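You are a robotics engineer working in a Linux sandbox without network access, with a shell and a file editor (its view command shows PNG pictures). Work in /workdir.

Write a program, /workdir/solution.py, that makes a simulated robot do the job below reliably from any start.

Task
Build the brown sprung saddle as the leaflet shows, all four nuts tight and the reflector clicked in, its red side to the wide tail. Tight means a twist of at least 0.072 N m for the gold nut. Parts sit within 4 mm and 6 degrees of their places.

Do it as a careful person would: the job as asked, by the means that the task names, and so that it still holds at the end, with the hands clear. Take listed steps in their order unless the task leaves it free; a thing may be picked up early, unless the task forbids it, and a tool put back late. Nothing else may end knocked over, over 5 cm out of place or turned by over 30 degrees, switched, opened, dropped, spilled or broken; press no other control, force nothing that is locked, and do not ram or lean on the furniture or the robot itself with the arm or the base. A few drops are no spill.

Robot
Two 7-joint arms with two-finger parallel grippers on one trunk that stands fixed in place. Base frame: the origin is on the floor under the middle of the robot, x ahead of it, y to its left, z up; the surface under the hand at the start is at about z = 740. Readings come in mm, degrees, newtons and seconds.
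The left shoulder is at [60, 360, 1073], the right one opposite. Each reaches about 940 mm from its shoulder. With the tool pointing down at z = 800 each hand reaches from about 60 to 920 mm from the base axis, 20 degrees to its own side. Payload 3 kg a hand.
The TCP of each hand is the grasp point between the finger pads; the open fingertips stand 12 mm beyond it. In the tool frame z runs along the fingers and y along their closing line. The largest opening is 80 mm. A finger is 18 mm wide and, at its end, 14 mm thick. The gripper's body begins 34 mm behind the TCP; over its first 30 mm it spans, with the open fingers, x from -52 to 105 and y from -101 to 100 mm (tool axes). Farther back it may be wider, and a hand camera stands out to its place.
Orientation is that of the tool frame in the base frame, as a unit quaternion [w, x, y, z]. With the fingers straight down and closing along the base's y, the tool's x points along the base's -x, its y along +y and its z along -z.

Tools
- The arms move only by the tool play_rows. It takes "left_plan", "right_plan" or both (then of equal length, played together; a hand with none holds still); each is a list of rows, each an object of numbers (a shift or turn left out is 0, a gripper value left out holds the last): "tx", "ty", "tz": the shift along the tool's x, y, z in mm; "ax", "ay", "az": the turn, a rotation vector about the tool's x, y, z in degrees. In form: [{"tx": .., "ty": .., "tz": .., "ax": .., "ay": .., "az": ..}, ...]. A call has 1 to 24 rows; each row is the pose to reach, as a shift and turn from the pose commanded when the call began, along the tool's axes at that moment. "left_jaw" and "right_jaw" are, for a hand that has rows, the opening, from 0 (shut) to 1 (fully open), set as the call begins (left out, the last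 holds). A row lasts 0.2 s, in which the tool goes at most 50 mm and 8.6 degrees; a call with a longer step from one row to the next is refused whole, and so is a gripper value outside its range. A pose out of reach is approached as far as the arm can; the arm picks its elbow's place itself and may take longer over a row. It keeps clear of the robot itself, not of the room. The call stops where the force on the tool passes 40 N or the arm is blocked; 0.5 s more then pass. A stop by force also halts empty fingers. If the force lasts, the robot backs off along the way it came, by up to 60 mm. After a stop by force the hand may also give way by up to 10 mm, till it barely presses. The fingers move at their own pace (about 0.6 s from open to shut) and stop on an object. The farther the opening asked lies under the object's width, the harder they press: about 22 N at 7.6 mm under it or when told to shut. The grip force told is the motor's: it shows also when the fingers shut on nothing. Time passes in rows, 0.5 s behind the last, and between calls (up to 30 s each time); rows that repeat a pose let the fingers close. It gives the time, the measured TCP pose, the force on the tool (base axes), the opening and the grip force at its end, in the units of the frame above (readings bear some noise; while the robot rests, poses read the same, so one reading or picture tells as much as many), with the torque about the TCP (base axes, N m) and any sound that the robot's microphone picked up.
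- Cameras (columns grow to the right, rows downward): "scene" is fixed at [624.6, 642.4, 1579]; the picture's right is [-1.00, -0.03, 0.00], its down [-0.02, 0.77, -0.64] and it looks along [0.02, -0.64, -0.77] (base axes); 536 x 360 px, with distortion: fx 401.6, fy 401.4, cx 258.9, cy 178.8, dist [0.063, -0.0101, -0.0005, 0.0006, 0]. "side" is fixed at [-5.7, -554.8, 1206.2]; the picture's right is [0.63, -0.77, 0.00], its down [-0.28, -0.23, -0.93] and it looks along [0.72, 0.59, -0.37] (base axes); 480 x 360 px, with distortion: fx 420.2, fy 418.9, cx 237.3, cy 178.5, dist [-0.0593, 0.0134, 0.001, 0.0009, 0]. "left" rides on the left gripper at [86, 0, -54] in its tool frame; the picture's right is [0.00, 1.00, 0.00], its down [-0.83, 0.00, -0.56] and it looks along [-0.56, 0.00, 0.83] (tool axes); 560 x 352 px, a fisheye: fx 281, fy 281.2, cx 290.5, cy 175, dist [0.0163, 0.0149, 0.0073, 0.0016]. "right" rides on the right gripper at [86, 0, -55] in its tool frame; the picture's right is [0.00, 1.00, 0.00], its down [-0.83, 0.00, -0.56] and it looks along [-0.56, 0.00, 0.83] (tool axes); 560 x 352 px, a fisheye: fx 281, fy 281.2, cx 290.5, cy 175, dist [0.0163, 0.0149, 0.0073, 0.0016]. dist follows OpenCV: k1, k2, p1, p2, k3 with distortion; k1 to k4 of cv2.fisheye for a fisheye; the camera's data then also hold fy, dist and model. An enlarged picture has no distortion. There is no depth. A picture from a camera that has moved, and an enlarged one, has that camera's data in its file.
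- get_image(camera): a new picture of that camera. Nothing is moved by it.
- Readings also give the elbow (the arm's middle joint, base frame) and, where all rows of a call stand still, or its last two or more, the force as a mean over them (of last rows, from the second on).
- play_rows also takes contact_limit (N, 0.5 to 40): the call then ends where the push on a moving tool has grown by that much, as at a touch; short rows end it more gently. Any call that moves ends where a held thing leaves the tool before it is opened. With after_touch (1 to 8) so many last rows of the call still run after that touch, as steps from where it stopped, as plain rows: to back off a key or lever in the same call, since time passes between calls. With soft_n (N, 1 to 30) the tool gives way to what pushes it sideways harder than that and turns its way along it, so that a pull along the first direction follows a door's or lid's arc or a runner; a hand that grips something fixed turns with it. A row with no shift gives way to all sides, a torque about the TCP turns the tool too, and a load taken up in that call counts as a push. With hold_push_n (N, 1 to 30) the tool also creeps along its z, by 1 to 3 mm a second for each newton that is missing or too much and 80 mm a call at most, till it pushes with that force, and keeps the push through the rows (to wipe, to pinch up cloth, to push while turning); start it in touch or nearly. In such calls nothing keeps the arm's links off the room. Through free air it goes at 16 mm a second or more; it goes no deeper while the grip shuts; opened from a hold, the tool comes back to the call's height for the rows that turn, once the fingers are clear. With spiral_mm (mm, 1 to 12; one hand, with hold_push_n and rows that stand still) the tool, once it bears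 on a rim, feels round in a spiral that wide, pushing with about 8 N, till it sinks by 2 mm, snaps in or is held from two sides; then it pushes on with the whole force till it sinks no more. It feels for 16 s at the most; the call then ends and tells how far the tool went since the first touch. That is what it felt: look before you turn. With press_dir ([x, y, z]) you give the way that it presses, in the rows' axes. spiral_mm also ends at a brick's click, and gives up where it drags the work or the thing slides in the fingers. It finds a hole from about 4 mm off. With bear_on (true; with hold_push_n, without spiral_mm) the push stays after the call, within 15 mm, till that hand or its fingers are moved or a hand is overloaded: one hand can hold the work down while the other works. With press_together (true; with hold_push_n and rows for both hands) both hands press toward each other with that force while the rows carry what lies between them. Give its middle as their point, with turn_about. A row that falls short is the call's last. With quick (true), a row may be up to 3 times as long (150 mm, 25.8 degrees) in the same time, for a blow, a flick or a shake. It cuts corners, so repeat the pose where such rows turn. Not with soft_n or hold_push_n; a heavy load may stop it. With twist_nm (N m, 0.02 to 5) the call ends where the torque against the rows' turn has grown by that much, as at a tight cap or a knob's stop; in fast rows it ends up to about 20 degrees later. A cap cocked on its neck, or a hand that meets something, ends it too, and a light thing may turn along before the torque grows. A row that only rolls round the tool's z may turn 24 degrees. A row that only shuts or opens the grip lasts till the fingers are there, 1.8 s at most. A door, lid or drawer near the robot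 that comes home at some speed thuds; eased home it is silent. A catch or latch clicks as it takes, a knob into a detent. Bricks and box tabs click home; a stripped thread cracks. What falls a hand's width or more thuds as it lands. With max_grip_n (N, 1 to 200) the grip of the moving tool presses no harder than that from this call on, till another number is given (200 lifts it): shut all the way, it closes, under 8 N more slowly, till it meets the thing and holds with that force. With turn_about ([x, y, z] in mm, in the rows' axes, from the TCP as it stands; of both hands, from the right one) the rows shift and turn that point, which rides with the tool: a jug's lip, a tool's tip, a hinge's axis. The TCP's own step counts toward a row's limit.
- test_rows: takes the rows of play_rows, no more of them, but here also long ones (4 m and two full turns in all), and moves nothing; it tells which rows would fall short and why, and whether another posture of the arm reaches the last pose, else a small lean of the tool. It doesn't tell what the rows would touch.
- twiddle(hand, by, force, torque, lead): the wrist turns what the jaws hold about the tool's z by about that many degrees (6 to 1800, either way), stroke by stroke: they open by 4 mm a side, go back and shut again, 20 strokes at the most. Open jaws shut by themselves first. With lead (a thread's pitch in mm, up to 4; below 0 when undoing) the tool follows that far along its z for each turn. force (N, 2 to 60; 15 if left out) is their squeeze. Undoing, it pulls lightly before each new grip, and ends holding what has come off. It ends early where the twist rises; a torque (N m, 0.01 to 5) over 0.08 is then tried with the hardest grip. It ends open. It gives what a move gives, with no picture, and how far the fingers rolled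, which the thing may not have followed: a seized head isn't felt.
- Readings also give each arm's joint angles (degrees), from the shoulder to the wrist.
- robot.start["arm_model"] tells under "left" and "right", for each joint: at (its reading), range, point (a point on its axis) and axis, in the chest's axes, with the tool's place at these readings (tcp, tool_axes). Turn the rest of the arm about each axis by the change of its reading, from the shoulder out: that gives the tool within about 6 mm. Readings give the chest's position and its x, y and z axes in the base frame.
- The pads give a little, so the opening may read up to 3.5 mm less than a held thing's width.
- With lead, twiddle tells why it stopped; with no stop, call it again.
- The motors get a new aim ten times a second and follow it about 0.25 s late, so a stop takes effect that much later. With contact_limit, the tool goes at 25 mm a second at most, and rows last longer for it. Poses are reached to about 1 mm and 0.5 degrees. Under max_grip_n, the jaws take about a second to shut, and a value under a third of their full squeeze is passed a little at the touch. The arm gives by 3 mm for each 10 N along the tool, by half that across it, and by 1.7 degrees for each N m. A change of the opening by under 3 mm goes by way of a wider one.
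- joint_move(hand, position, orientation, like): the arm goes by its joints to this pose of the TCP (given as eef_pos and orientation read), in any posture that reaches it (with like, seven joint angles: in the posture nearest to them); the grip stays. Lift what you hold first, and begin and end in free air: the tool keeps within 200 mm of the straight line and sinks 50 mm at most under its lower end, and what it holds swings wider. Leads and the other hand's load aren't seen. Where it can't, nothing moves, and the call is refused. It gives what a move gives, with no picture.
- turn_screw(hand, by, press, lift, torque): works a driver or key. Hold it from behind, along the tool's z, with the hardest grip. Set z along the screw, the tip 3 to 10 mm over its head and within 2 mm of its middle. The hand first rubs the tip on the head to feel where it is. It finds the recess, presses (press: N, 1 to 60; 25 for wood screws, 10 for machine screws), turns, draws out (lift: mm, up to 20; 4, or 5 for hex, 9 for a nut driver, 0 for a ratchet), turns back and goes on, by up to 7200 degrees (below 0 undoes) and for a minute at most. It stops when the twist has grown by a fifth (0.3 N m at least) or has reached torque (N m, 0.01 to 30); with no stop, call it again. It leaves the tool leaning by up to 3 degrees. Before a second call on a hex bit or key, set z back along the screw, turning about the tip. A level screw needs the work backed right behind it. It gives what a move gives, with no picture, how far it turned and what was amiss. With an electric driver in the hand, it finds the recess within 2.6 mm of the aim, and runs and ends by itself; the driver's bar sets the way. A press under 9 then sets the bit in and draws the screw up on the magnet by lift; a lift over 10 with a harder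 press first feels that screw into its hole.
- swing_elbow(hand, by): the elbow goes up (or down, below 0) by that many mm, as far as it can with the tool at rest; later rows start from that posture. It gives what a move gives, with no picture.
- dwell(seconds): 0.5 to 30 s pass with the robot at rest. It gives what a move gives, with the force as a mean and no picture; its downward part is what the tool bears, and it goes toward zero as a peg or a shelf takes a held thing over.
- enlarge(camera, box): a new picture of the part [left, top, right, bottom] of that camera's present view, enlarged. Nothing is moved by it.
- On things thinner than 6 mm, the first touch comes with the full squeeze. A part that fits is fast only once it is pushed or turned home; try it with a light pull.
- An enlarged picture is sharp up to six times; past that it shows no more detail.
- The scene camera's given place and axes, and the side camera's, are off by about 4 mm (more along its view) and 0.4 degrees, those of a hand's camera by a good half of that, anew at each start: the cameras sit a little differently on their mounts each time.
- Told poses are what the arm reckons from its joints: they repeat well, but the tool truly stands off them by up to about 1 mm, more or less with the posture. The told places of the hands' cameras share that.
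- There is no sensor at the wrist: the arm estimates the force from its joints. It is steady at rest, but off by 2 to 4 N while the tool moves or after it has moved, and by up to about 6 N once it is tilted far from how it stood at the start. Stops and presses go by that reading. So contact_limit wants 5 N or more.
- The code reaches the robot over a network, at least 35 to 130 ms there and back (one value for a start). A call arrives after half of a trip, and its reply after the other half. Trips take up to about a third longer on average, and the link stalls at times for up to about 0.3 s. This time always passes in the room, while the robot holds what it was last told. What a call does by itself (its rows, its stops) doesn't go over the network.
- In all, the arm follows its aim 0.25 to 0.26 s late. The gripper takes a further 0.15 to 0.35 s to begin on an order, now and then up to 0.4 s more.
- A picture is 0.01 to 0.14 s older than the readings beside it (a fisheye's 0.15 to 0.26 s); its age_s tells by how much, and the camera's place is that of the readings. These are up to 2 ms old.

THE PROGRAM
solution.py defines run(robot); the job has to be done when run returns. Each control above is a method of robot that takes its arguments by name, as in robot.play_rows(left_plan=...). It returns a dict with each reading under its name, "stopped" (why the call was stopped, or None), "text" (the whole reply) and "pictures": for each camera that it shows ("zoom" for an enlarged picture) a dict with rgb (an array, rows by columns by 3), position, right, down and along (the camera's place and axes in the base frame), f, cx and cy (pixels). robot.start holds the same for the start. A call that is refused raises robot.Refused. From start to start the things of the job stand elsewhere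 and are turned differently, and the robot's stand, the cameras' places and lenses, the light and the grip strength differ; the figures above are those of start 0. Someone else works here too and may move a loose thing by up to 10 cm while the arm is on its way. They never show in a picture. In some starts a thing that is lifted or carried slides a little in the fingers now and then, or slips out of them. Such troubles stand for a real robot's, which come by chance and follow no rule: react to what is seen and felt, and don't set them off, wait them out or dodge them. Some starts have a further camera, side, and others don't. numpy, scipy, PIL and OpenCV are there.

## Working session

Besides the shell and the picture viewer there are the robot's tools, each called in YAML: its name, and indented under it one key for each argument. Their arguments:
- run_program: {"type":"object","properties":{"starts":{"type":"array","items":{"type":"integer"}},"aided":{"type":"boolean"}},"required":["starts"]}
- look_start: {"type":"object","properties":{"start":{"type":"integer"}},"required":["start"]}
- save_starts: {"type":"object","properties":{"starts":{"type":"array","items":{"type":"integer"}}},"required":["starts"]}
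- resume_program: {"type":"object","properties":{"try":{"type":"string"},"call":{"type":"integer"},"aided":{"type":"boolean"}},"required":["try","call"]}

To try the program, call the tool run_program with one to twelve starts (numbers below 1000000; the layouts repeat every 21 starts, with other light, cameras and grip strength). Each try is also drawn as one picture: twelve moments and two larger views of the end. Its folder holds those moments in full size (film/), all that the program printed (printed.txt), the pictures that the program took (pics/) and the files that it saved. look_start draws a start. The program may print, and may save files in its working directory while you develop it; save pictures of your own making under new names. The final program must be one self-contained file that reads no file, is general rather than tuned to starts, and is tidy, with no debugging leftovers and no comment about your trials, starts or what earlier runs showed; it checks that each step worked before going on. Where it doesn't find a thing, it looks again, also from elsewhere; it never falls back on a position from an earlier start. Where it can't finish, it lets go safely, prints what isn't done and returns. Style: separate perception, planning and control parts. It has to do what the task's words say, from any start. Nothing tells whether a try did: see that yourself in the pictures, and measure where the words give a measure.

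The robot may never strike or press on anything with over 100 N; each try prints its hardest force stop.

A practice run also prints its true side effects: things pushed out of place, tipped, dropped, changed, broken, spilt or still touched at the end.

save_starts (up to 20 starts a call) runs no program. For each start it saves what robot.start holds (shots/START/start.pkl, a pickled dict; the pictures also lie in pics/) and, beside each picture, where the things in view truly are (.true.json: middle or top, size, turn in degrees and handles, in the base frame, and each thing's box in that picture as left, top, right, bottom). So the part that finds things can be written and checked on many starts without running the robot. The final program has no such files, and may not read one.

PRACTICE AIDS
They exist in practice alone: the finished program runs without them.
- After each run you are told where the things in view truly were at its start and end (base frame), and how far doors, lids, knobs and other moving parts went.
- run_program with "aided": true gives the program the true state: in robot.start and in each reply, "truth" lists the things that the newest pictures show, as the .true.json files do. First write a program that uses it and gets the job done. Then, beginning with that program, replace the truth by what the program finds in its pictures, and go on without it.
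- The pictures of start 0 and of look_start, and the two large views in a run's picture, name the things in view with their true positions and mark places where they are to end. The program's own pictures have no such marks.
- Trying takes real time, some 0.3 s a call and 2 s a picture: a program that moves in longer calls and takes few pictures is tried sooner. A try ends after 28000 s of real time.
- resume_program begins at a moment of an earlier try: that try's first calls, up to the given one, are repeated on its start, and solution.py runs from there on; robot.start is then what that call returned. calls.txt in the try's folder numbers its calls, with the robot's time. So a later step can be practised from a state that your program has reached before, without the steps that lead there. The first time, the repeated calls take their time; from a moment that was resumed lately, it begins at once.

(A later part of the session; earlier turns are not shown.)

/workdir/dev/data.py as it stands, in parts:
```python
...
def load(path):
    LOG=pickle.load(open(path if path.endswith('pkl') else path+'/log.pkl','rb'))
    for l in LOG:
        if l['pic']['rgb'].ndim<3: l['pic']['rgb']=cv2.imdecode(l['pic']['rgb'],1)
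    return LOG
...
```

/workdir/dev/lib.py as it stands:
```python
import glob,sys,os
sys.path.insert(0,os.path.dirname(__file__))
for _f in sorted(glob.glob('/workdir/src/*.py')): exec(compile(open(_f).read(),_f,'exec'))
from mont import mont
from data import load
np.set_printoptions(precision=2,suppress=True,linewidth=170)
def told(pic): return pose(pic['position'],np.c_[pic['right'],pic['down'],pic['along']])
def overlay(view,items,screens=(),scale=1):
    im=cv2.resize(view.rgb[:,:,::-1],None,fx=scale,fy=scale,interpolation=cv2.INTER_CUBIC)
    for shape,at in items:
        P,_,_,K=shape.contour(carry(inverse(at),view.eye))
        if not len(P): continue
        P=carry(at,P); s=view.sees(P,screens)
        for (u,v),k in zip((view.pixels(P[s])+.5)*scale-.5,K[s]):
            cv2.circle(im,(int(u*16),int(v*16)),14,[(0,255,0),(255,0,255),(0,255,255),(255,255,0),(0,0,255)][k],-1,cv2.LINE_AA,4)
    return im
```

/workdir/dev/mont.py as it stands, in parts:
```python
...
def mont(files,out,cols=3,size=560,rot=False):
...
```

```bash
cd /workdir && cat dev/dims.py dev/dims2.py dev/tri.py
```

```text
import sys; sys.path.insert(0,'dev')
from fing import *
from scipy.spatial import cKDTree
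from scipy.optimize import least_squares
PT=PTS+[2.5,0,-4.0]
_c={}
def dataset(pattern,PT=PT):
    out=[]
    for f in sorted(glob.glob(pattern)):
        LOG=load(f+'/log.pkl'); mounts={}
        for h in ('left','right'):
            r,_=cal([l['pic'] for l in LOG if l['tag'] in ('fingerL','fingerR','fingers') and l['hand']==h],80,PT)
            F=r.at@pose(-M[:3,3]); mounts[h]=inverse(F)@M; print(f,h,mounts[h][:3,3]-M[:3,3],rotvec(F))
            assert r.support>.7,(f,h,r.support)
        for l in LOG:
            l['tool']=told(l['pic'])@inverse(M); l['view']=View(l['tool']@mounts[l['hand']],l['pic']); l['run']=f
        out+=LOG
    return out
def groups(D,name):
    G={}
    for l in D:
        if l['tag'].startswith(name): G.setdefault((l['run'],l['tag'][:-2]),[]).append(l)
    out=[]
    for k,ls in G.items():
        c=[t for l in ls for t in (l['truth'] or []) if t['name']==k[1].split('#')[0] and np.linalg.norm(np.array(t['centre'])-ls[0]['aim'])<3]
        if c: out.append((ls,c[0]))
    return out
def fit_dims(build,p0,cases,rounds=3,tol=.3,free=6):
    p=np.array(p0,float); ats=[a for _,a in cases]
    for _ in range(rounds):
        S=build(*p); meas=[]
        for (V,_),a in zip(cases,ats):
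            m=[]
            for v in V:
                sc=EdgeScan(S,a,v,2.0,())
                if not sc.count: continue
                o,w=sc.nearest(np.zeros(sc.count),tol); k=w>.3
                m.append((v,sc.pixels[k]+sc.across[k]*(o*sc.scale)[k,None],sc.across[k],sc.scale[k],w[k]))
            meas.append(m)
        def one(S,a,m):
            o=[]
            for v,px,ac,s,w in m:
                P,T,N,K=S.contour(carry(inverse(a),v.eye)); q=v.pixels(carry(a,P)); n=v.pixels(carry(a,P+.1*N))-q; t=unit(v.pixels(carry(a,P+.1*T))-q)
                n=unit(n-t*(n*t).sum(1,keepdims=True))
                i=cKDTree(np.c_[q,n*8]).query(np.c_[px,ac*8])[1]
                o.append(np.clip(((px-q[i])*n[i]).sum(1)/s,-1,1)*np.sqrt(w))
            return np.hstack(o)
        Ss=[build(*(p+.03*e)) for e in np.eye(len(p))]
        H=np.eye(len(p))*.5; g=np.zeros(len(p)); keep=[]; rr=[]
        for a,m in zip(ats,meas):
            r=one(S,a,m); J=np.array([(one(s,a,m)-r)/.03 for s in Ss]).T; B=np.array([(one(S,nudged(a,.03*e),m)-r)/.03 for e in np.eye(6)]).T
            ok=(np.abs(J).max(1)<15)&(np.abs(B).max(1)<3); J,B,r=J[ok],B[ok],r[ok]
            Bi=np.linalg.inv(B.T@B+np.eye(6)*.02)@B.T; H+=J.T@J-J.T@B@Bi@J; g+=J.T@r-J.T@B@Bi@r; keep.append((Bi,J,r)); rr.append(r)
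        dp=-np.linalg.solve(H,g); p=p+dp
        ats=[nudged(a,-Bi@(r+J@dp)) for a,(Bi,J,r) in zip(ats,keep)]
        print('dims',p,'rms',np.hstack(rr).std().round(3))
    return p,ats
def cap(R,rs,rh,t,ch):
    S=Shape(1.5).body(lathe([(R,6-t),(R,6-ch),(R-ch,6)]),YELLOW,ANY).body(lathe([(rs,-6),(rs,6-t)]),YELLOW,-1)
    return S.line(ring(rh,6,20),UP).line(ring(rh,-6,20)[::-1],-UP)
def nut(rf,tf,rc,hc,af,rh,top):
    S=Shape(.8).body(lathe([(rf,-4),(rf,-4+tf),(rc,-4+hc)],24),YELLOW,-1)
    S.body(np.vstack([ring(af/np.sqrt(3),z,6) for z in (-3.5,top)]),YELLOW,ANY)
    return S.line(ring(rh,top,20),UP)
if __name__=='__main__':
    D=dataset('runs/007*'); ims=[]
    for name,build,p0 in (('large',cap,[21,14,4.7,7,.8]),('small',cap,[16.5,10,4.7,7,.8]),('gold',nut,[8.5,.7,6.5,1.8,13,4,4])):
        cases=[];TT=[]
        for ls,t in groups(D,name):
            V=[l['view'] for l in ls]; g=pose(t['centre'],(0,0,t['yaw'] if name=='gold' else 0))
            fr=[3,3,3,20,20,0] if name!='gold' else [2,2,2,1,1,15]
            r=fit_shape(build(*p0),g,V,fr,10 if name!='gold' else 5); r=fit_shape(build(*p0),r.at,V,np.array(fr)/2,4)
            if r.support>.4: cases.append((V,r.at)); TT.append(t)
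            else: print('poor',t,r.support)
        p,ats=fit_dims(build,p0,cases,4)
        for (V,_),a,t in zip(cases,ats,TT):
            r=fit_shape(build(*p),a,V,[1,1,1,2,2,2 if name=='gold' else 0],1.5)
            print(name,r.at[:3,3]-t['centre'],round(angle(r.at[:3,2],UP),1),t['tilt'],round(r.support,2),round(wrapped(heading(r.at[:3,0])-t['yaw'],60),1))
        for k in (0,1): ims.append(overlay(cases[k][0][0],[(build(*p),ats[k])],scale=2)[260:860,260:860])
    mont(ims,'view/a.png',3,480)
import sys; sys.path.insert(0,'dev')
from dims import *
def saddle(xr,yr,xn,yn,rs,tip,ch,br,bn,bz,sx,ow,ol,iw,il,sz):
    S=Shape(1.5)
    for x,y,b in ((xr,yr,br),(xr,-yr,br),(xn,yn,bn),(xn,-yn,bn)):
        S.body(lathe([(rs,bz),(rs,tip-ch),(rs-ch,tip)],16,(x,y)),ANY,-1,keep=lambda m:m[2]>bz+1)
        S.body(lathe([(b,0),(b,bz)],24,(x,y)),ANY,ANY,keep=lambda m:m[2]>bz-.1)
    S.body(block((sx-ow,sx+ow),(-ol,ol),(-8,sz)),ANY,ANY,keep=lambda m:m[2]>sz-.1)
    S.line([(sx-iw,-il,sz),(sx+iw,-il,sz),(sx+iw,il,sz),(sx-iw,il,sz)],UP,DARK)
    return S
def rail(L,yr,yn,R,re,rw,bx,by,x1,y1,z1,x2,y2,z2,x3,x4,y4,z4):
    S=Shape(2.0)
    for s in (1,-1):
        for x,y in ((-L/2,yr),(L/2,yn)):
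            p=ring(R,0,20,(x,s*y)); S.wire(np.vstack([p,p[:1]]),re,DARK)
        a=np.array([-L/2,yr,0]); b=np.array([bx,by,0]); c=np.array([x1,y1,z1]); e=np.array([x4,y4,z4])
        m=np.array([1,s,1])
        S.wire(np.array([a+unit(b-a)*12,b,[bx,0,0]])*m,rw,DARK)
        S.wire(np.array([a+unit(c-a)*12,c,[x2,y2,z2],[x3,y2,z2],e])*m,rw,DARK)
    S.wire(np.array([[L/2,-yn+12,0],[L/2,yn-12,0]]),rw,DARK)
    return S
def rounded(hx,hy,z0,z1,r):
    d=unit([p for p in itertools.product((-1,0,1),repeat=3) if any(p)])
    return np.vstack([c+r*d for c in block((-hx+r,hx-r),(-hy+r,hy-r),(z0+r,z1-r))])
def reflector(hy,hx,zb,r,ty,tx,ch,ry,r0,r1,rx):
    S=Shape(1.2).body(rounded(hx,hy,zb,20,r),DARK,-1)
    S.body(np.vstack([block((-tx,tx),(-ty,ty),(-20+ch,zb)),block((-tx+ch,tx-ch),(-ty+ch,ty-ch),(-20,))]),DARK,-1)
    S.line([(-rx,ry,r0),(-rx,-ry,r0),(-rx,-ry,r1),(-rx,ry,r1)],np.array([-1.,0,0]),RED)
    return S
def spring(R,r,turns,top):
    t=np.linspace(0,1,int(5*20)+1); a=2*np.pi*turns*t
    return Shape(2.5).wire(np.c_[R*np.cos(a),R*np.sin(a),top*(2*t-1)],r,ANY)
if __name__=='__main__':
    D=dataset('runs/007*'); ims=[]
    what=sys.argv[1]
    cases=[];TT=[]
    if what=='saddle':
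        build,p0=saddle,[-60,55,58,33,4,67,1.2,15,10.5,8,-106,7,17.5,4,14,8]
        G={}
        for l in D:
            if l['tag'].startswith('saddle'): G.setdefault((l['run'],l['hand']),[]).append(l)
        for k,ls in G.items():
            t=[t for l in ls for t in l['truth'] if t['name']=='brown saddle'][0]; t=dict(t,centre=t['centre'][:2]+[830])
            V=[l['view'] for l in ls]; r=fit_shape(build(*p0),pose(t['centre']),V,[2,2,2,.3,.3,.5],5); cases.append((V,r.at)); TT.append(t)
    if what=='rail':
        build,p0=rail,[118,55,33,8.5,3,3,-70,21,-44,36,4,-24,21.5,15,30,44,24,2]
        for ls,t in groups(D,'rail'):
            t=dict(t,centre=np.array(t['centre'])+[2,0,-8]); V=[l['view'] for l in ls]; r=fit_shape(build(*p0),pose(t['centre']),V,[2,2,2,.3,.3,.5],5); cases.append((V,r.at)); TT.append(t)
    if what=='refl':
        build,p0=reflector,[28,5,-8,2,13,3,1.2,25.5,-6,18,5.5]
        for ls,t in groups(D,'tail'):
            print(t); V=[l['view'] for l in ls]; rs=[]
            for k in range(4):
                g=pose(t['centre'],(0,0,t['yaw']+90*k))@pose(turn=(0,t['tilt'],0)); rs.append(fit_shape(build(*p0),g,V,[3,3,3,4,4,4],8))
            r=max(rs,key=lambda r:r.support); print([round(r.support,2) for r in rs]); cases.append((V,r.at)); TT.append(t)
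    for rep in range(2):
        p,ats=fit_dims(build,p0,cases,3,tol=.9 if rep==0 else .4)
        cases=[(V,fit_shape(build(*p),a,V,[1,1,1,1,1,1],2).at) for (V,_),a in zip(cases,ats)]; p0=p
    for (V,a),t in zip(cases,TT):
        r=fit_shape(build(*p),a,V,[1,1,1,1,1,1],1.5)
        print(what,r.at[:3,3]-t['centre'],rotvec(r.at),round(r.support,2))
        ims.append(overlay(V[0],[(build(*p),r.at)],scale=1.5))
    mont(ims[:4],'view/%s.png'%what,2,840)
import sys; sys.path.insert(0,'dev')
from dims import *
def ray(v,uv):
    d=np.r_[(np.array(uv,float)-v.centre)/v.f,1]; return unit(v.frame[:3,:3]@d)
def tri(vs,uvs):
    A=np.zeros((3,3)); b=np.zeros(3)
    for v,uv in zip(vs,uvs):
        d=ray(v,uv); P=np.eye(3)-np.outer(d,d); A+=P; b+=P@v.eye
    return np.linalg.solve(A,b)
def hitz(v,uv,z):
    d=ray(v,uv); return v.eye+d*(z-v.eye[2])/d[2]
def tri(vs,uvs,p0=(800,0,800)):
    r=least_squares(lambda p:np.hstack([v.pixels(p)[0]-uv for v,uv in zip(vs,uvs)]),p0); return r.x,np.abs(r.fun).max().round(1)
def ortho(v,c,z,x=(-250,420),y=(-450,520),res=1.):
    X,Y=np.meshgrid(np.arange(x[1],x[0],-res),np.arange(y[1],y[0],-res),indexing='ij')
    px=v.pixels(np.c_[X.ravel()+c[0],Y.ravel()+c[1],np.full(X.size,z)]).reshape(X.shape+(2,)).astype(np.float32)
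    return cv2.remap(v.rgb[:,:,::-1],px,None,cv2.INTER_LINEAR)
```

```bash
cd /workdir && cat dev/base.py dev/helpers.py dev/collect.py
```

```text
import numpy as np, cv2, pickle
from scipy.spatial.transform import Rotation as Rot

def quat_R(q):
    return Rot.from_quat([q[1], q[2], q[3], q[0]]).as_matrix()
def R_quat(R):
    q = Rot.from_matrix(R).as_quat()
    return [float(q[3]), float(q[0]), float(q[1]), float(q[2])]
DOWN = np.array([[-1.,0,0],[0,1,0],[0,0,-1]])
def Rz(d): return Rot.from_euler('z', d, degrees=True).as_matrix()
def Ry(d): return Rot.from_euler('y', d, degrees=True).as_matrix()
def Rx(d): return Rot.from_euler('x', d, degrees=True).as_matrix()

class Arm:
    def __init__(s, robot, hand):
        s.robot=robot; s.hand=hand
        s.last=robot.start
        s.p=np.array(robot.start[hand+'_eef_pos'],float); s.R=quat_R(robot.start[hand+'_orientation'])
    def sync(s, r):
        s.last=r
        s.p=np.array(r[s.hand+'_eef_pos'],float); s.R=quat_R(r[s.hand+'_orientation'])
    def rows(s,p,R,step=45,astep=8,nmin=1):
        d=s.R.T@(np.array(p,float)-s.p); rv=Rot.from_matrix(s.R.T@R).as_rotvec(degrees=True)
        n=max(nmin,int(np.ceil(np.linalg.norm(d)/step)),int(np.ceil(np.linalg.norm(rv)/astep)))
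        return [dict(zip(('tx','ty','tz','ax','ay','az'),map(float,np.r_[d,rv]*(i+1)/n))) for i in range(n)]
    def go(s,p,R=None,jaw=None,step=45,**kw):
        R=s.R if R is None else R
        for _ in range(4):
            rows=s.rows(p,R,step)
            a={s.hand+'_plan':rows[:24]}
            if jaw is not None: a[s.hand+'_jaw']=jaw
            r=s.robot.play_rows(**a,**kw); s.sync(r)
            if len(rows)<=24 or r['stopped']: break
        return r

def project(pic, P):
    P=np.atleast_2d(np.asarray(P,float))-pic['position']
    c=np.c_[P@pic['right'],P@pic['down'],P@pic['along']]
    fy=pic.get('fy',pic['f'])
    m=pic.get('model')
    if m=='fisheye':
        r=np.hypot(c[:,0],c[:,1]); th=np.arctan2(r,c[:,2]); k=pic['dist']
        td=th*(1+k[0]*th**2+k[1]*th**4+k[2]*th**6+k[3]*th**8)
        x=c[:,0]*td/np.maximum(r,1e-9); y=c[:,1]*td/np.maximum(r,1e-9)
    else:
        x=c[:,0]/c[:,2]; y=c[:,1]/c[:,2]
        if m=='radial':
            k=pic['dist']; r2=x*x+y*y; g=1+k[0]*r2+k[1]*r2**2+k[4]*r2**3
            x,y=x*g+2*k[2]*x*y+k[3]*(r2+2*x*x), y*g+k[2]*(r2+2*y*y)+2*k[3]*x*y
    return np.c_[pic['cx']+pic['f']*x,pic['cy']+fy*y]

def zoom_at(robot,cam,pic,P,rad):
    uv=project(pic,P)[0]; d=np.linalg.norm(np.array(P)-pic['position']); h=max(pic['f']*rad/d,10)
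    H,W=pic['rgb'].shape[:2]
    box=[max(0,uv[0]-h),max(0,uv[1]-h),min(W,uv[0]+h),min(H,uv[1]+h)]
    r=robot.enlarge(camera=cam,box=[int(round(b)) for b in box])
    print(P,box,r['text'],r['pictures']['zoom']['rgb'].shape, r['pictures']['zoom']['f'])
    return r['pictures']['zoom']

LOG=[]
def snap(robot,hand,tag,P=None,rad=None,box=None,cam=None):
    cam=cam or hand
    if P is None and box is None:
        r=robot.get_image(camera=cam); pic=r['pictures'][cam]
    else:
        if box is None:
            r=robot.get_image(camera=cam); pic=r['pictures'][cam]
            uv=project(pic,P)[0]; d=np.linalg.norm(np.array(P)-pic['position']); h=max(pic['f']*rad/d,10)
            H,W=pic['rgb'].shape[:2]
            box=[int(round(b)) for b in (max(0,uv[0]-h),max(0,uv[1]-h),min(W,uv[0]+h),min(H,uv[1]+h))]
        r=robot.enlarge(camera=cam,box=box); pic=r['pictures']['zoom']
    LOG.append(dict(tag=tag,hand=hand,pic=pic,r={k:v for k,v in r.items() if k!='pictures'},box=box))
    return pic
def dump(name='log.pkl'):
    pickle.dump(LOG,open(name,'wb'))

np.set_printoptions(precision=1,suppress=True,linewidth=160)
def say(tag,r,hand):
    extra=[l for l in r['text'].split('\n') if not l.startswith(('stops so far','left_','right_','chest','time','left joints','right joints'))]
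    print(tag,'t',r.get('time'),r.get(hand+'_eef_pos'),'F',r.get(hand+'_contact_force'),'T',r.get(hand+'_torque'),'w',r.get(hand+'_gripper_width'),'g',r.get(hand+'_grip_force'),[e[:(60 if 'as was asked' in e else 330)] for e in extra])
def truth(robot,name=None,cam='scene'):
    r=robot.get_image(camera=cam)
    T=[t for t in r['truth'] if name is None or name in t['name']]
    for t in T: print('   ',t['name'],t['centre'],t['yaw'],t['tilt'],t['foot_top_z'],{k:v for k,v in t.items() if k not in('name','centre','yaw','tilt','foot_top_z','size')} or '')
    return T
def jaw(A,v,n=5,**kw):
    r=A.robot.play_rows(**{A.hand+'_plan':[{}]*n,A.hand+'_jaw':v},**kw); A.last=r; return r
def goc(A,p,R=None,**kw):
    """go, keeping the commanded pose as the reference"""
    R=A.R if R is None else R
    r=A.go(p,R,**kw)
    return r

def ray(pic,uv):
    uv=np.atleast_2d(np.asarray(uv,float))
    assert pic.get('model') is None
    d=np.c_[(uv[:,0]-pic['cx'])/pic['f'],(uv[:,1]-pic['cy'])/pic['f'],np.ones(len(uv))]
    return d@np.array([pic['right'],pic['down'],pic['along']])
def hit(pic,uv,p0,n):
    d=ray(pic,uv); n=np.asarray(n,float)
    t=((np.asarray(p0,float)-pic['position'])@n)/(d@n)
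    return pic['position']+d*t[:,None]

Z=lambda p,z:np.array([p[0],p[1],z],float)
def pose(yaw,lean=0): return Rz(yaw)@DOWN@Ry(-lean)
def pick(A,src,zg,R,ztop=950,open_=0.8,**kw):
    h=A.hand
    if A.p[2]<ztop-1: A.go(Z(A.p,ztop))
    A.go(Z(src,ztop),R,jaw=open_); A.go(Z(src,zg+25),R); say('down',A.go(Z(src,zg),R,step=10),h)
    say('grip',jaw(A,0,**kw),h)
    A.go(Z(src,zg+20),R,step=10); A.go(Z(src,ztop),R)

NOMC=np.array([85.6,0,-54.5]); NA=np.array([[0,1,0],[-0.826,0,-0.564],[-0.564,0,0.826]])
def vgo(A,p,R,jaw=None,settle=1):
    for _ in range(4):
        rows=A.rows(p,R,48,8.4)
        last=len(rows)+settle<=24
        if last: rows=rows+[rows[-1]]*settle
        a={A.hand+'_plan':rows[:24]}
        if jaw is not None: a[A.hand+'_jaw']=jaw
        r=A.robot.play_rows(**a); A.sync(r)
        if last or r['stopped']: break
    return r
def zsnap(robot,A,tag,P,rad):
    fake=dict(position=A.p+A.R@NOMC,right=A.R@NA[0],down=A.R@NA[1],along=A.R@NA[2],f=281.,cx=290.5,cy=175.,dist=[.0163,.0149,.0073,.0016],model='fisheye')
    uv=project(fake,P)[0]; h=max(281*rad/np.linalg.norm(np.array(P)-fake['position']),40)
    box=[int(round(b)) for b in (max(0,uv[0]-h),max(0,uv[1]-h),min(560,uv[0]+h),min(352,uv[1]+h))]
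    if box[2]-box[0]<20 or box[3]-box[1]<20: return
    shot(robot,A,tag,box)
def shot(robot,A,tag,box=None):
    r=robot.enlarge(camera=A.hand,box=box) if box else robot.get_image(camera=A.hand)
    pic=dict(r['pictures']['zoom' if box else A.hand])
    LOG.append(dict(tag=tag,hand=A.hand,pic=pic,pose=(A.p,A.R),w=A.last[A.hand+'_gripper_width'],truth=r.get('truth'),box=box))

NOMC=np.array([85.6,0,-54.5]); NA=np.array([[0,1,0],[-0.826,0,-0.564],[-0.564,0,0.826]])
def vgo(A,p,R,jaw=None,settle=1):
    for _ in range(4):
        rows=A.rows(p,R,48,8.4)
        last=len(rows)+settle<=24
        if last: rows=rows+[rows[-1]]*settle
        a={A.hand+'_plan':rows[:24]}
        if jaw is not None: a[A.hand+'_jaw']=jaw
        r=A.robot.play_rows(**a); A.sync(r)
        if last or r['stopped']: break
    return r
def zsnap(robot,A,tag,P,rad):
    fake=dict(position=A.p+A.R@NOMC,right=A.R@NA[0],down=A.R@NA[1],along=A.R@NA[2],f=281.,cx=290.5,cy=175.,dist=[.0163,.0149,.0073,.0016],model='fisheye')
    uv=project(fake,P)[0]; h=max(281*rad/np.linalg.norm(np.array(P)-fake['position']),40)
    box=[int(round(b)) for b in (max(0,uv[0]-h),max(0,uv[1]-h),min(560,uv[0]+h),min(352,uv[1]+h))]
    if box[2]-box[0]<20 or box[3]-box[1]<20: return
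    shot(robot,A,tag,box)
def shot(robot,A,tag,box=None):
    r=robot.enlarge(camera=A.hand,box=box) if box else robot.get_image(camera=A.hand)
    pic=dict(r['pictures']['zoom' if box else A.hand])
    LOG.append(dict(tag=tag,hand=A.hand,pic=pic,pose=(A.p,A.R),w=A.last[A.hand+'_gripper_width'],truth=r.get('truth'),box=box))
def run(robot):
    arms={'left':Arm(robot,'left'),'right':Arm(robot,'right')}
    T=robot.start['truth']
    c=np.array([t['centre'] for t in T if t['name']=='brown saddle'][0]); c[2]=0
    park={'left':[400,450,1100],'right':[400,-450,1100]}
    vgo(arms['right'],park['right'],DOWN,settle=0)
    for h,s in (('left',1),('right',-1)):
        A=arms[h]; S=np.array([60,360*s,0])
        def lim(p,reach=770):
            d=(np.array(p,float)-S)*[1,1,0]; n=np.linalg.norm(d)
            return np.array(p,float)-d*max(0,1-reach/n)
        vgo(A,c+[-170,s*230,1040],DOWN,jaw=1); shot(robot,A,'surveyA'); shot(robot,A,'surveyAz',[130,0,450,270]); shot(robot,A,'fingers',[140,220,440,352])
        vgo(A,lim(c+[40,s*230,1040]),DOWN); shot(robot,A,'surveyB'); shot(robot,A,'surveyBz',[130,0,450,270])
        vgo(A,c+[-230,s*300,900],DOWN,jaw=0,settle=3); shot(robot,A,'shut',[235,230,345,340])
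        vgo(A,c+[-230,s*300,900],DOWN,jaw=1,settle=5); shot(robot,A,'fingerL',[140,230,250,340]); shot(robot,A,'fingerR',[330,230,440,340])
        vgo(A,c+[-230,s*300,1000],DOWN,settle=0)
        vgo(A,c+[-200,s*40,1040],DOWN); shot(robot,A,'surveyC')
        for k,d in enumerate(([-50,60,990],[-50,-60,990])):
            vgo(A,lim(c+d),DOWN); zsnap(robot,A,f'saddle{k}',c+[-20,0,865],105)
        vgo(A,lim(c+[0,s*20,990]),pose(-s*70)); zsnap(robot,A,'saddle2',c+[-20,0,865],105)
        vgo(A,lim(c+[60,s*260,1020]),pose(-s*70)); shot(robot,A,'surveyD')
        T=robot.get_image(camera='scene')['truth']+robot.start['truth']
        seen=[]
        for t in T:
            P=np.array(t['centre']); n=t['name']
            if 'saddle' in n or any(n==m and np.linalg.norm(P-q)<8 for m,q in seen): continue
            seen.append((n,P))
            side=1 if P[1]-c[1]>0 else -1
            if side!=s or ('nut' in n and sum(m==n for m,q in seen)>2): continue
            away=np.degrees(np.arctan2(c[1]-P[1],c[0]-P[0]))
            yaw=float(np.clip(away,-75,75)) if np.linalg.norm((P-c)[:2])<230 else 0
            for k,dy in enumerate((60,-60)):
                vgo(A,lim(Z(P,930)+Rz(yaw)@[-20,dy,0]),pose(yaw)); zsnap(robot,A,f'{n}#{len(seen)}#{k}',P,100 if 'rail' in n else 50)
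                if LOG[-1]['tag'].startswith(n): LOG[-1]['aim']=P
        vgo(A,Z(A.p,1000),A.R,settle=0); vgo(A,park[h],DOWN,settle=0)
    for l in LOG: l['pic']['rgb']=cv2.imencode('.png',l['pic']['rgb'])[1]
    dump()
```

```bash
cd /workdir && cat dev/mech3.py dev/mech4.py dev/mech5.py dev/data.py dev/mont.py; cat shots/5/pics/000_scene.true.json | head -c 3000; ls shots/5/pics
```

```text
def tru(robot,name,cam):
    return [t for t in robot.get_image(camera=cam)['truth'] if name in t['name']]
def studs(robot,cam):
    t=tru(robot,'brown saddle',cam)[0]; print('saddle',t['centre'],t['yaw'],t['tilt'])
    c=np.array(t['centre']); R=Rz(t['yaw']+90)
    return {k:c+R@[x,y,0] for k,(x,y) in dict(RL=(-60,55),RR=(-60,-55),NL=(58,33),NR=(58,-33),S=(-106.5,0),C=(-1,0)).items()}
def looks(robot,A,tag,dst,z,R,rad=60):
    for k,dy in enumerate((25,-25)):
        vgo(A,Z(dst,z)+R@[0,dy,0],R); zsnap(robot,A,f'{tag}#{k}',Z(dst,905),rad)
def seat(robot,A,dst,R,ztop,zok,zlow):
    for off in ((0,0),(1.5,0),(-1.5,0),(0,1.5),(0,-1.5)):
        d=Z(dst,0)+[off[0],off[1],0]
        A.go(Z(d,ztop),R,step=15); r=A.go(Z(d,zlow),R,step=4,contact_limit=12); say(f'touch{off}',r,A.hand)
        if A.p[2]<zok: return True
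        A.go(Z(A.p,ztop),R)
    return False

def run(robot):
    A=Arm(robot,'right'); h='right'
    try:
        A.go([450,-300,950],DOWN,jaw=1); vgo(A,[450,-300,950],DOWN); shot(robot,A,'fingers',[140,220,440,352])
        for src,yaw,key in (([550,-140],0,'RR'),([550,-195],17,'NR')):
            R=pose(yaw)
            pick(A,src,778,R,ztop=945,open_=.4); truth(robot,'nut',h)
            R=DOWN
            A.go([540,50,945],R); dst=studs(robot,h)[key]
            looks(robot,A,'nut',dst,940,R,35)
            A.go(Z(dst,918),R); r=A.go(Z(dst,900),R,step=3,contact_limit=8); say('touch',r,h)
            zsnap(robot,A,'on',Z(dst,900),30); print([t for t in tru(robot,'nut',h) if t['centre'][2]>800])
            for k in range(4):
                r=robot.twiddle(hand=h,by=720,lead=1.25,torque=0.1); A.sync(r); say('tw',r,h); print('yaw',Rot.from_matrix(A.R@DOWN.T).as_rotvec(degrees=True))
                zsnap(robot,A,'tw',Z(dst,900),30); print([t for t in tru(robot,'nut',h) if t['centre'][2]>800]); studs(robot,h)
                if r['stopped']: break
            A.go(Z(A.p,945))
    finally:
        for l in LOG: l['pic']['rgb']=cv2.imencode('.png',l['pic']['rgb'])[1]
        dump()
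def tru(robot,name,cam):
    return [t for t in robot.get_image(camera=cam)['truth'] if name in t['name']]
def studs(robot,cam):
    t=tru(robot,'brown saddle',cam)[0]; print('saddle',t['centre'],t['yaw'],t['tilt'])
    c=np.array(t['centre']); R=Rz(t['yaw']+90)
    return {k:c+R@[x,y,0] for k,(x,y) in dict(RL=(-60,55),RR=(-60,-55),NL=(58,33),NR=(58,-33),S=(-106.5,0),C=(-1,0)).items()}
def looks(robot,A,tag,dst,z,R,rad=60):
    for k,dy in enumerate((25,-25)):
        vgo(A,Z(dst,z)+R@[0,dy,0],R); zsnap(robot,A,f'{tag}#{k}',Z(dst,905),rad)
def seat(robot,A,dst,R,ztop,zok,zlow):
    for off in ((0,0),(1.5,0),(-1.5,0),(0,1.5),(0,-1.5)):
        d=Z(dst,0)+[off[0],off[1],0]
        A.go(Z(d,ztop),R,step=15); r=A.go(Z(d,zlow),R,step=4,contact_limit=12); say(f'touch{off}',r,A.hand)
        if A.p[2]<zok: return True
        A.go(Z(A.p,ztop),R)
    return False

def run(robot):
    A=Arm(robot,'right'); h='right'
    def nutstate():
        T=robot.get_image(camera=h)['truth']; return [(t['centre'],t['yaw']) for t in T if (('nut' in t['name'] or 'refl' in t['name']) and t['centre'][2]>800) or 'brown' in t['name']]
    def roll(deg,step=24,lead=0,pre=0,jaw=None,**kw):
        n=int(np.ceil(abs(deg)/step)); rows=[{}]*pre+[dict(az=deg*(i+1)/n,tz=lead*deg/360*(i+1)/n) for i in range(n)]
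        if jaw is not None: kw['right_jaw']=jaw
        r=robot.play_rows(right_plan=rows,**kw); A.sync(r); return r
    yaw=lambda:round(Rot.from_matrix(A.R@DOWN.T).as_rotvec(degrees=True)[2],1)
    try:
        dst=A.p.copy()
        A.go(Z(dst,915)); A.go(Z(dst,915),pose(-1)); A.go(Z(dst,903.5),pose(-1),step=4); jaw(A,0)
        r=roll(-14,7); print('back',yaw(),r['right_torque'],nutstate())
        for k in range(15):
            r=roll(5,2.5); print(k,yaw(),r['right_torque'],r['right_gripper_width'],nutstate() if k%2==0 else '',[l for l in r['text'].split('\n') if 'sound' in l or 'heard' in l])
        jaw(A,.3); A.go(Z(A.p,950)); print(nutstate())
        A.go([410,-130,950],pose(104),jaw=1)
        for k,dy in enumerate((40,-40)):
            vgo(A,np.array([410,-150,900])+pose(104)@[0,dy,0],pose(104)); zsnap(robot,A,f'refl#{k}',[410,-130,772],50)
        pick(A,[410,-130],784,pose(104),ztop=950,open_=1)
        A.go([440,50,950],DOWN); dst=studs(robot,h)['S']
        for k,dy in enumerate((30,-30)):
            vgo(A,Z(dst,915)+[0,dy,0],DOWN); shot(robot,A,f'sock#{k}',[150,40,430,320])
        A.go(Z(dst,875),DOWN); print(nutstate())
        for lim in (10,18,28):
            r=A.go(Z(A.p,845),DOWN,step=3,contact_limit=lim); say(f'press{lim}',r,h); print(nutstate())
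        shot(robot,A,'pressed',[150,40,430,320])
        r=A.go(A.p+[0,0,4],DOWN,step=1,contact_limit=6); say('pull',r,h); print(nutstate())
        jaw(A,1); A.go(Z(A.p,950)); print(nutstate())
        pick(A,[602,-140],778,pose(94),ztop=945,open_=.35)
        A.go([520,20,945],pose(20)); dst=studs(robot,h)['RR']
        A.go(Z(dst,918)); r=A.go(Z(dst,900),step=3,contact_limit=8); say('touch',r,h)
        for k in range(5):
            r=roll(120,24,1.25,pre=1 if k else 0,jaw=0); t=r['time']; T=r['right_torque']; w=r['right_gripper_width']
            r=roll(-120,24,0,pre=1,jaw=.27); print('stroke',t,r['time'],T,w,r['right_gripper_width'],A.p,yaw(),nutstate())
    finally:
        for l in LOG: l['pic']['rgb']=cv2.imencode('.png',l['pic']['rgb'])[1]
        dump()
def tru(robot,name,cam):
    return [t for t in robot.get_image(camera=cam)['truth'] if name in t['name']]
def studs(robot,cam):
    t=tru(robot,'brown saddle',cam)[0]; print('saddle',t['centre'],t['yaw'],t['tilt'])
    c=np.array(t['centre']); R=Rz(t['yaw']+90)
    return {k:c+R@[x,y,0] for k,(x,y) in dict(RL=(-60,55),RR=(-60,-55),NL=(58,33),NR=(58,-33),S=(-106.5,0),C=(-1,0)).items()}
def looks(robot,A,tag,dst,z,R,rad=60):
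    for k,dy in enumerate((25,-25)):
        vgo(A,Z(dst,z)+R@[0,dy,0],R); zsnap(robot,A,f'{tag}#{k}',Z(dst,905),rad)
def seat(robot,A,dst,R,ztop,zok,zlow):
    for off in ((0,0),(1.5,0),(-1.5,0),(0,1.5),(0,-1.5)):
        d=Z(dst,0)+[off[0],off[1],0]
        A.go(Z(d,ztop),R,step=15); r=A.go(Z(d,zlow),R,step=4,contact_limit=12); say(f'touch{off}',r,A.hand)
        if A.p[2]<zok: return True
        A.go(Z(A.p,ztop),R)
    return False

def run(robot):
    A=Arm(robot,'right'); h='right'
    def nutstate():
        T=robot.get_image(camera=h)['truth']; return [(t['centre'],t['yaw']) for t in T if (('nut' in t['name'] or 'refl' in t['name']) and t['centre'][2]>800) or 'brown' in t['name']]
    def roll(deg,step=24,lead=0,pre=0,jaw=None,**kw):
        n=int(np.ceil(abs(deg)/step)); rows=[{}]*pre+[dict(az=deg*(i+1)/n,tz=lead*deg/360*(i+1)/n) for i in range(n)]
        if jaw is not None: kw['right_jaw']=jaw
        r=robot.play_rows(right_plan=rows,**kw); A.sync(r); return r
    yaw=lambda:round(Rot.from_matrix(A.R@DOWN.T).as_rotvec(degrees=True)[2],1)
    try:
        def nut():
            T=robot.get_image(camera=h)['truth']; n=[t for t in T if 'nut' in t['name'] and t['centre'][2]>800][0]; return n
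        def regrip():
            n=nut(); y=(n['yaw']+90+45)%60-45
            jaw(A,.27,1); A.go(Z(A.p,903.5),pose(y)); jaw(A,0,1); return n['yaw']
        heard=lambda r:[l for l in r['text'].split('\n') if 'heard' in l]
        dst=A.p.copy()
        A.go(Z(dst,915)); A.go(Z(dst,915),pose(-61)); A.go(Z(dst,903.5),pose(-61),step=4); jaw(A,0)
        roll(-60,12); jaw(A,.27,1); roll(60,12); jaw(A,0,1); roll(-60,12)
        for tw in (.03,.05,.08,.05,.08,.08,.1,.1,.12,.14,.16,.2,.25,.3,.4,.5,.7):
            y0=regrip(); t0=yaw(); T0=A.last['right_torque'][2]
            r=roll(60,5,twist_nm=tw); print(tw,'nut',y0,'tool',t0,'->',yaw(),'Tz',T0,r['right_torque'][2],'w',r['right_gripper_width'],(r['stopped'] or '')[:60],nutstate(),heard(r))
    finally:
        for l in LOG: l['pic']['rgb']=cv2.imencode('.png',l['pic']['rgb'])[1]
        dump()
import pickle, cv2, glob
def load(path):
    LOG=pickle.load(open(path if path.endswith('pkl') else path+'/log.pkl','rb'))
    for l in LOG:
        if l['pic']['rgb'].ndim<3: l['pic']['rgb']=cv2.imdecode(l['pic']['rgb'],1)
    return LOG
def bgr(l): return l['pic']['rgb'][:,:,::-1].copy()
import sys,cv2,glob,numpy as np,os
def mont(files,out,cols=3,size=560,rot=False):
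    ims=[]
    for f in files:
        im=cv2.imread(f) if isinstance(f,str) else f
        if rot: im=cv2.rotate(im,cv2.ROTATE_180)
        s=size/max(im.shape[:2]); im=cv2.resize(im,None,fx=s,fy=s,interpolation=cv2.INTER_CUBIC if s>1 else cv2.INTER_AREA)
        if isinstance(f,str): cv2.putText(im,os.path.basename(f)[:-4],(5,18),0,0.55,(0,255,255),1)
        ims.append(im)
    H=max(i.shape[0] for i in ims)
    ims=[cv2.copyMakeBorder(i,0,H-i.shape[0],0,size-i.shape[1],0) for i in ims]
    while len(ims)%cols: ims.append(np.zeros_like(ims[0]))
    cv2.imwrite(out,np.vstack([np.hstack(ims[i:i+cols]) for i in range(0,len(ims),cols)]))
if __name__=='__main__':
    out,cols,size,rot=sys.argv[1],int(sys.argv[2]),int(sys.argv[3]),int(sys.argv[4])
    mont(sys.argv[5:],out,cols,size,rot)
{"time_s": 0.0, "things": [{"name": "wide coil spring", "centre": [522.0, 407.0, 775.0], "size": [43.0, 43.0, 46.0], "yaw": 151.0, "tilt": 0, "foot_top_z": [752.0, 798.0], "box": [220, 106, 235, 126]}, {"name": "large spring cap", "centre": [410.0, 386.0, 758.0], "size": [43.0, 41.0, 12.0], "yaw": -55.0, "tilt": 0, "foot_top_z": [752.0, 764.0], "box": [185, 125, 200, 134]}, {"name": "wide coil spring", "centre": [480.0, 209.0, 775.0], "size": [43.0, 43.0, 46.0], "yaw": -21.0, "tilt": 0, "foot_top_z": [752.0, 798.0], "box": [223, 145, 235, 152]}, {"name": "large spring cap", "centre": [500.0, 310.0, 764.0], "size": [43.0, 41.0, 12.0], "yaw": -90.0, "tilt": 0, "foot_top_z": [758.0, 770.0], "box": [221, 131, 236, 142]}, {"name": "slim coil spring", "centre": [493.0, -292.0, 775.0], "size": [34.0, 34.0, 46.0], "yaw": 36.0, "tilt": 0, "foot_top_z": [752.0, 798.0], "box": [302, 300, 323, 329]}, {"name": "small spring cap", "centre": [358.0, 95.0, 746.0], "size": [34.0, 33.0, 12.0], "yaw": -160.0,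 "tilt": 0, "foot_top_z": [740.0, 752.0], "box": [188, 194, 202, 205]}, {"name": "slim coil spring", "centre": [490.0, -100.0, 775.0], "size": [34.0, 34.0, 46.0], "yaw": 163.0, "tilt": 0, "foot_top_z": [752.0, 798.0], "box": [265, 224, 282, 250]}, {"name": "small spring cap", "centre": [618.0, -254.0, 758.0], "size": [34.0, 33.0, 12.0], "yaw": 105.0, "tilt": 0, "foot_top_z": [752.0, 764.0], "box": [353, 276, 372, 294]}, {"name": "rail frame", "centre": [615.0, 295.0, 770.0], "size": [133.0, 145.0, 22.0], "yaw": -90.0, "tilt": 0, "foot_top_z": [759.0, 781.0], "box": [240, 121, 296, 142]}, {"name": "gold nut", "centre": [550.0, -140.0, 768.0], "size": [17.0, 17.0, 8.0], "yaw": -90.0, "tilt": 0, "foot_top_z": [764.0, 772.0], "box": [303, 243, 312, 251]}, {"name": "gold nut", "centre": [550.0, -195.0, 768.0], "size": [17.0, 17.0, 8.0], "yaw": -73.0, "tilt": 0, "foot_top_z": [764.0, 772.0], "box": [313, 262, 322, 272]}, {"name": "gold nut", "centre": [602.0, -140.0, 768.0], "size": [17.0, 17.0, 8.0], "yaw": -56.0, "tilt": 0, "foot_top_z": [764.0, 772.0], "box": [325, 237, 333, 245]}, {"name": "gold nut", "centre": [602.0, -195.0, 768.0], "size": [17.0, 17.0, 8.0], "yaw": -39.0, "tilt": 0, "foot_top_z": [764.0, 772.0], "box": [338, 257, 346, 266]}, {"name": "tail reflector", "centre": [410.0, -130.0, 772.0], "size": [56.0, 11.0, 40.0], "yaw": 15.0, "tilt": 0, "foot_top_z": [752.0, 792.0], "box": [228, 245, 254, 268]}, {"name": "brown saddle", "centre": [540.0, 50.0, 825.0], "size": [229.0, 286.0, 145.0], "yaw": -90.0, "tilt": 0, "foot_top_z": [752.0, 897.0], "box": [212, 133, 335, 220]}, {"name": "saddle work board", "centre": [540.0, 50.0, 777.0], "size": [720.0, 320.0, 74.0], "yaw": -90.0, "tilt": 0, "foot_top_z": [740.0, 814.0], "box": [181, 112, 417, 355]}]}000_left.json
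000_left.png
000_left.true.json
000_right.json
000_right.png
000_right.true.json
000_scene.json
000_scene.png
000_scene.true.json
000_side.json
000_side.png
000_side.true.json
```

View /workdir/start0/pics/000_scene.png

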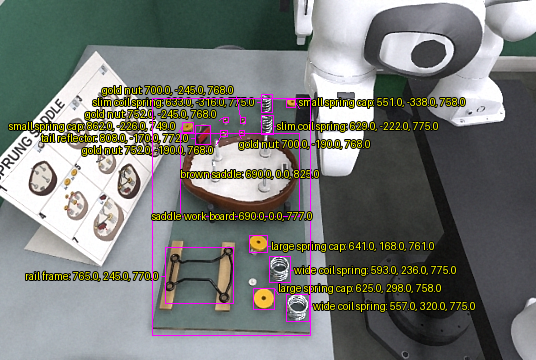

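```bash
cd /workdir && cat > /tmp/v.py <<'E'
import sys; sys.path.insert(0,'dev')
from lib import *
for s in (1,2,15):
    L=load(f'runs/007_start{s}/log.pkl')
    print(s,[ (l['tag'],l['hand'][0]) for l in L if l['tag'].startswith(('survey','saddle'))])
L=load('runs/007_start2/log.pkl')
ims=[l['pic']['rgb'][:,:,::-1].copy() for l in L if l['tag'] in ('surveyA','surveyB','surveyC','surveyD')]
mont(ims,'view/a.png',3,560)
E
python3 /tmp/v.py; cat > /tmp/w.py <<'E'
import pickle,numpy as np,cv2,sys
sys.path.insert(0,'dev')
from mont import mont
ims=[]
for s in range(20):
    S=pickle.load(open(f'shots/{s}/start.pkl','rb'))
    im=S['pictures']['scene']['rgb'][:,:,::-1].copy(); cv2.putText(im,str(s)+' '+','.join(S['pictures']),(5,20),0,.6,(0,255,255),2); ims.append(im)
mont(ims,'view/b.png',4,480)
E
python3 /tmp/w.py
```

```text
1 [('surveyA', 'l'), ('surveyAz', 'l'), ('surveyB', 'l'), ('surveyBz', 'l'), ('surveyC', 'l'), ('saddle0', 'l'), ('saddle1', 'l'), ('saddle2', 'l'), ('surveyD', 'l'), ('surveyA', 'r'), ('surveyAz', 'r'), ('surveyB', 'r'), ('surveyBz', 'r'), ('surveyC', 'r'), ('saddle0', 'r'), ('saddle1', 'r'), ('saddle2', 'r'), ('surveyD', 'r')]
2 [('surveyA', 'l'), ('surveyAz', 'l'), ('surveyB', 'l'), ('surveyBz', 'l'), ('surveyC', 'l'), ('saddle0', 'l'), ('saddle1', 'l'), ('saddle2', 'l'), ('surveyD', 'l'), ('surveyA', 'r'), ('surveyAz', 'r'), ('surveyB', 'r'), ('surveyBz', 'r'), ('surveyC', 'r'), ('saddle0', 'r'), ('saddle1', 'r'), ('saddle2', 'r'), ('surveyD', 'r')]
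15 [('surveyA', 'l'), ('surveyAz', 'l'), ('surveyB', 'l'), ('surveyBz', 'l'), ('surveyC', 'l'), ('saddle0', 'l'), ('saddle1', 'l'), ('saddle2', 'l'), ('surveyD', 'l'), ('surveyA', 'r'), ('surveyAz', 'r'), ('surveyB', 'r'), ('surveyBz', 'r'), ('surveyC', 'r'), ('saddle0', 'r'), ('saddle1', 'r'), ('saddle2', 'r'), ('surveyD', 'r')]
```

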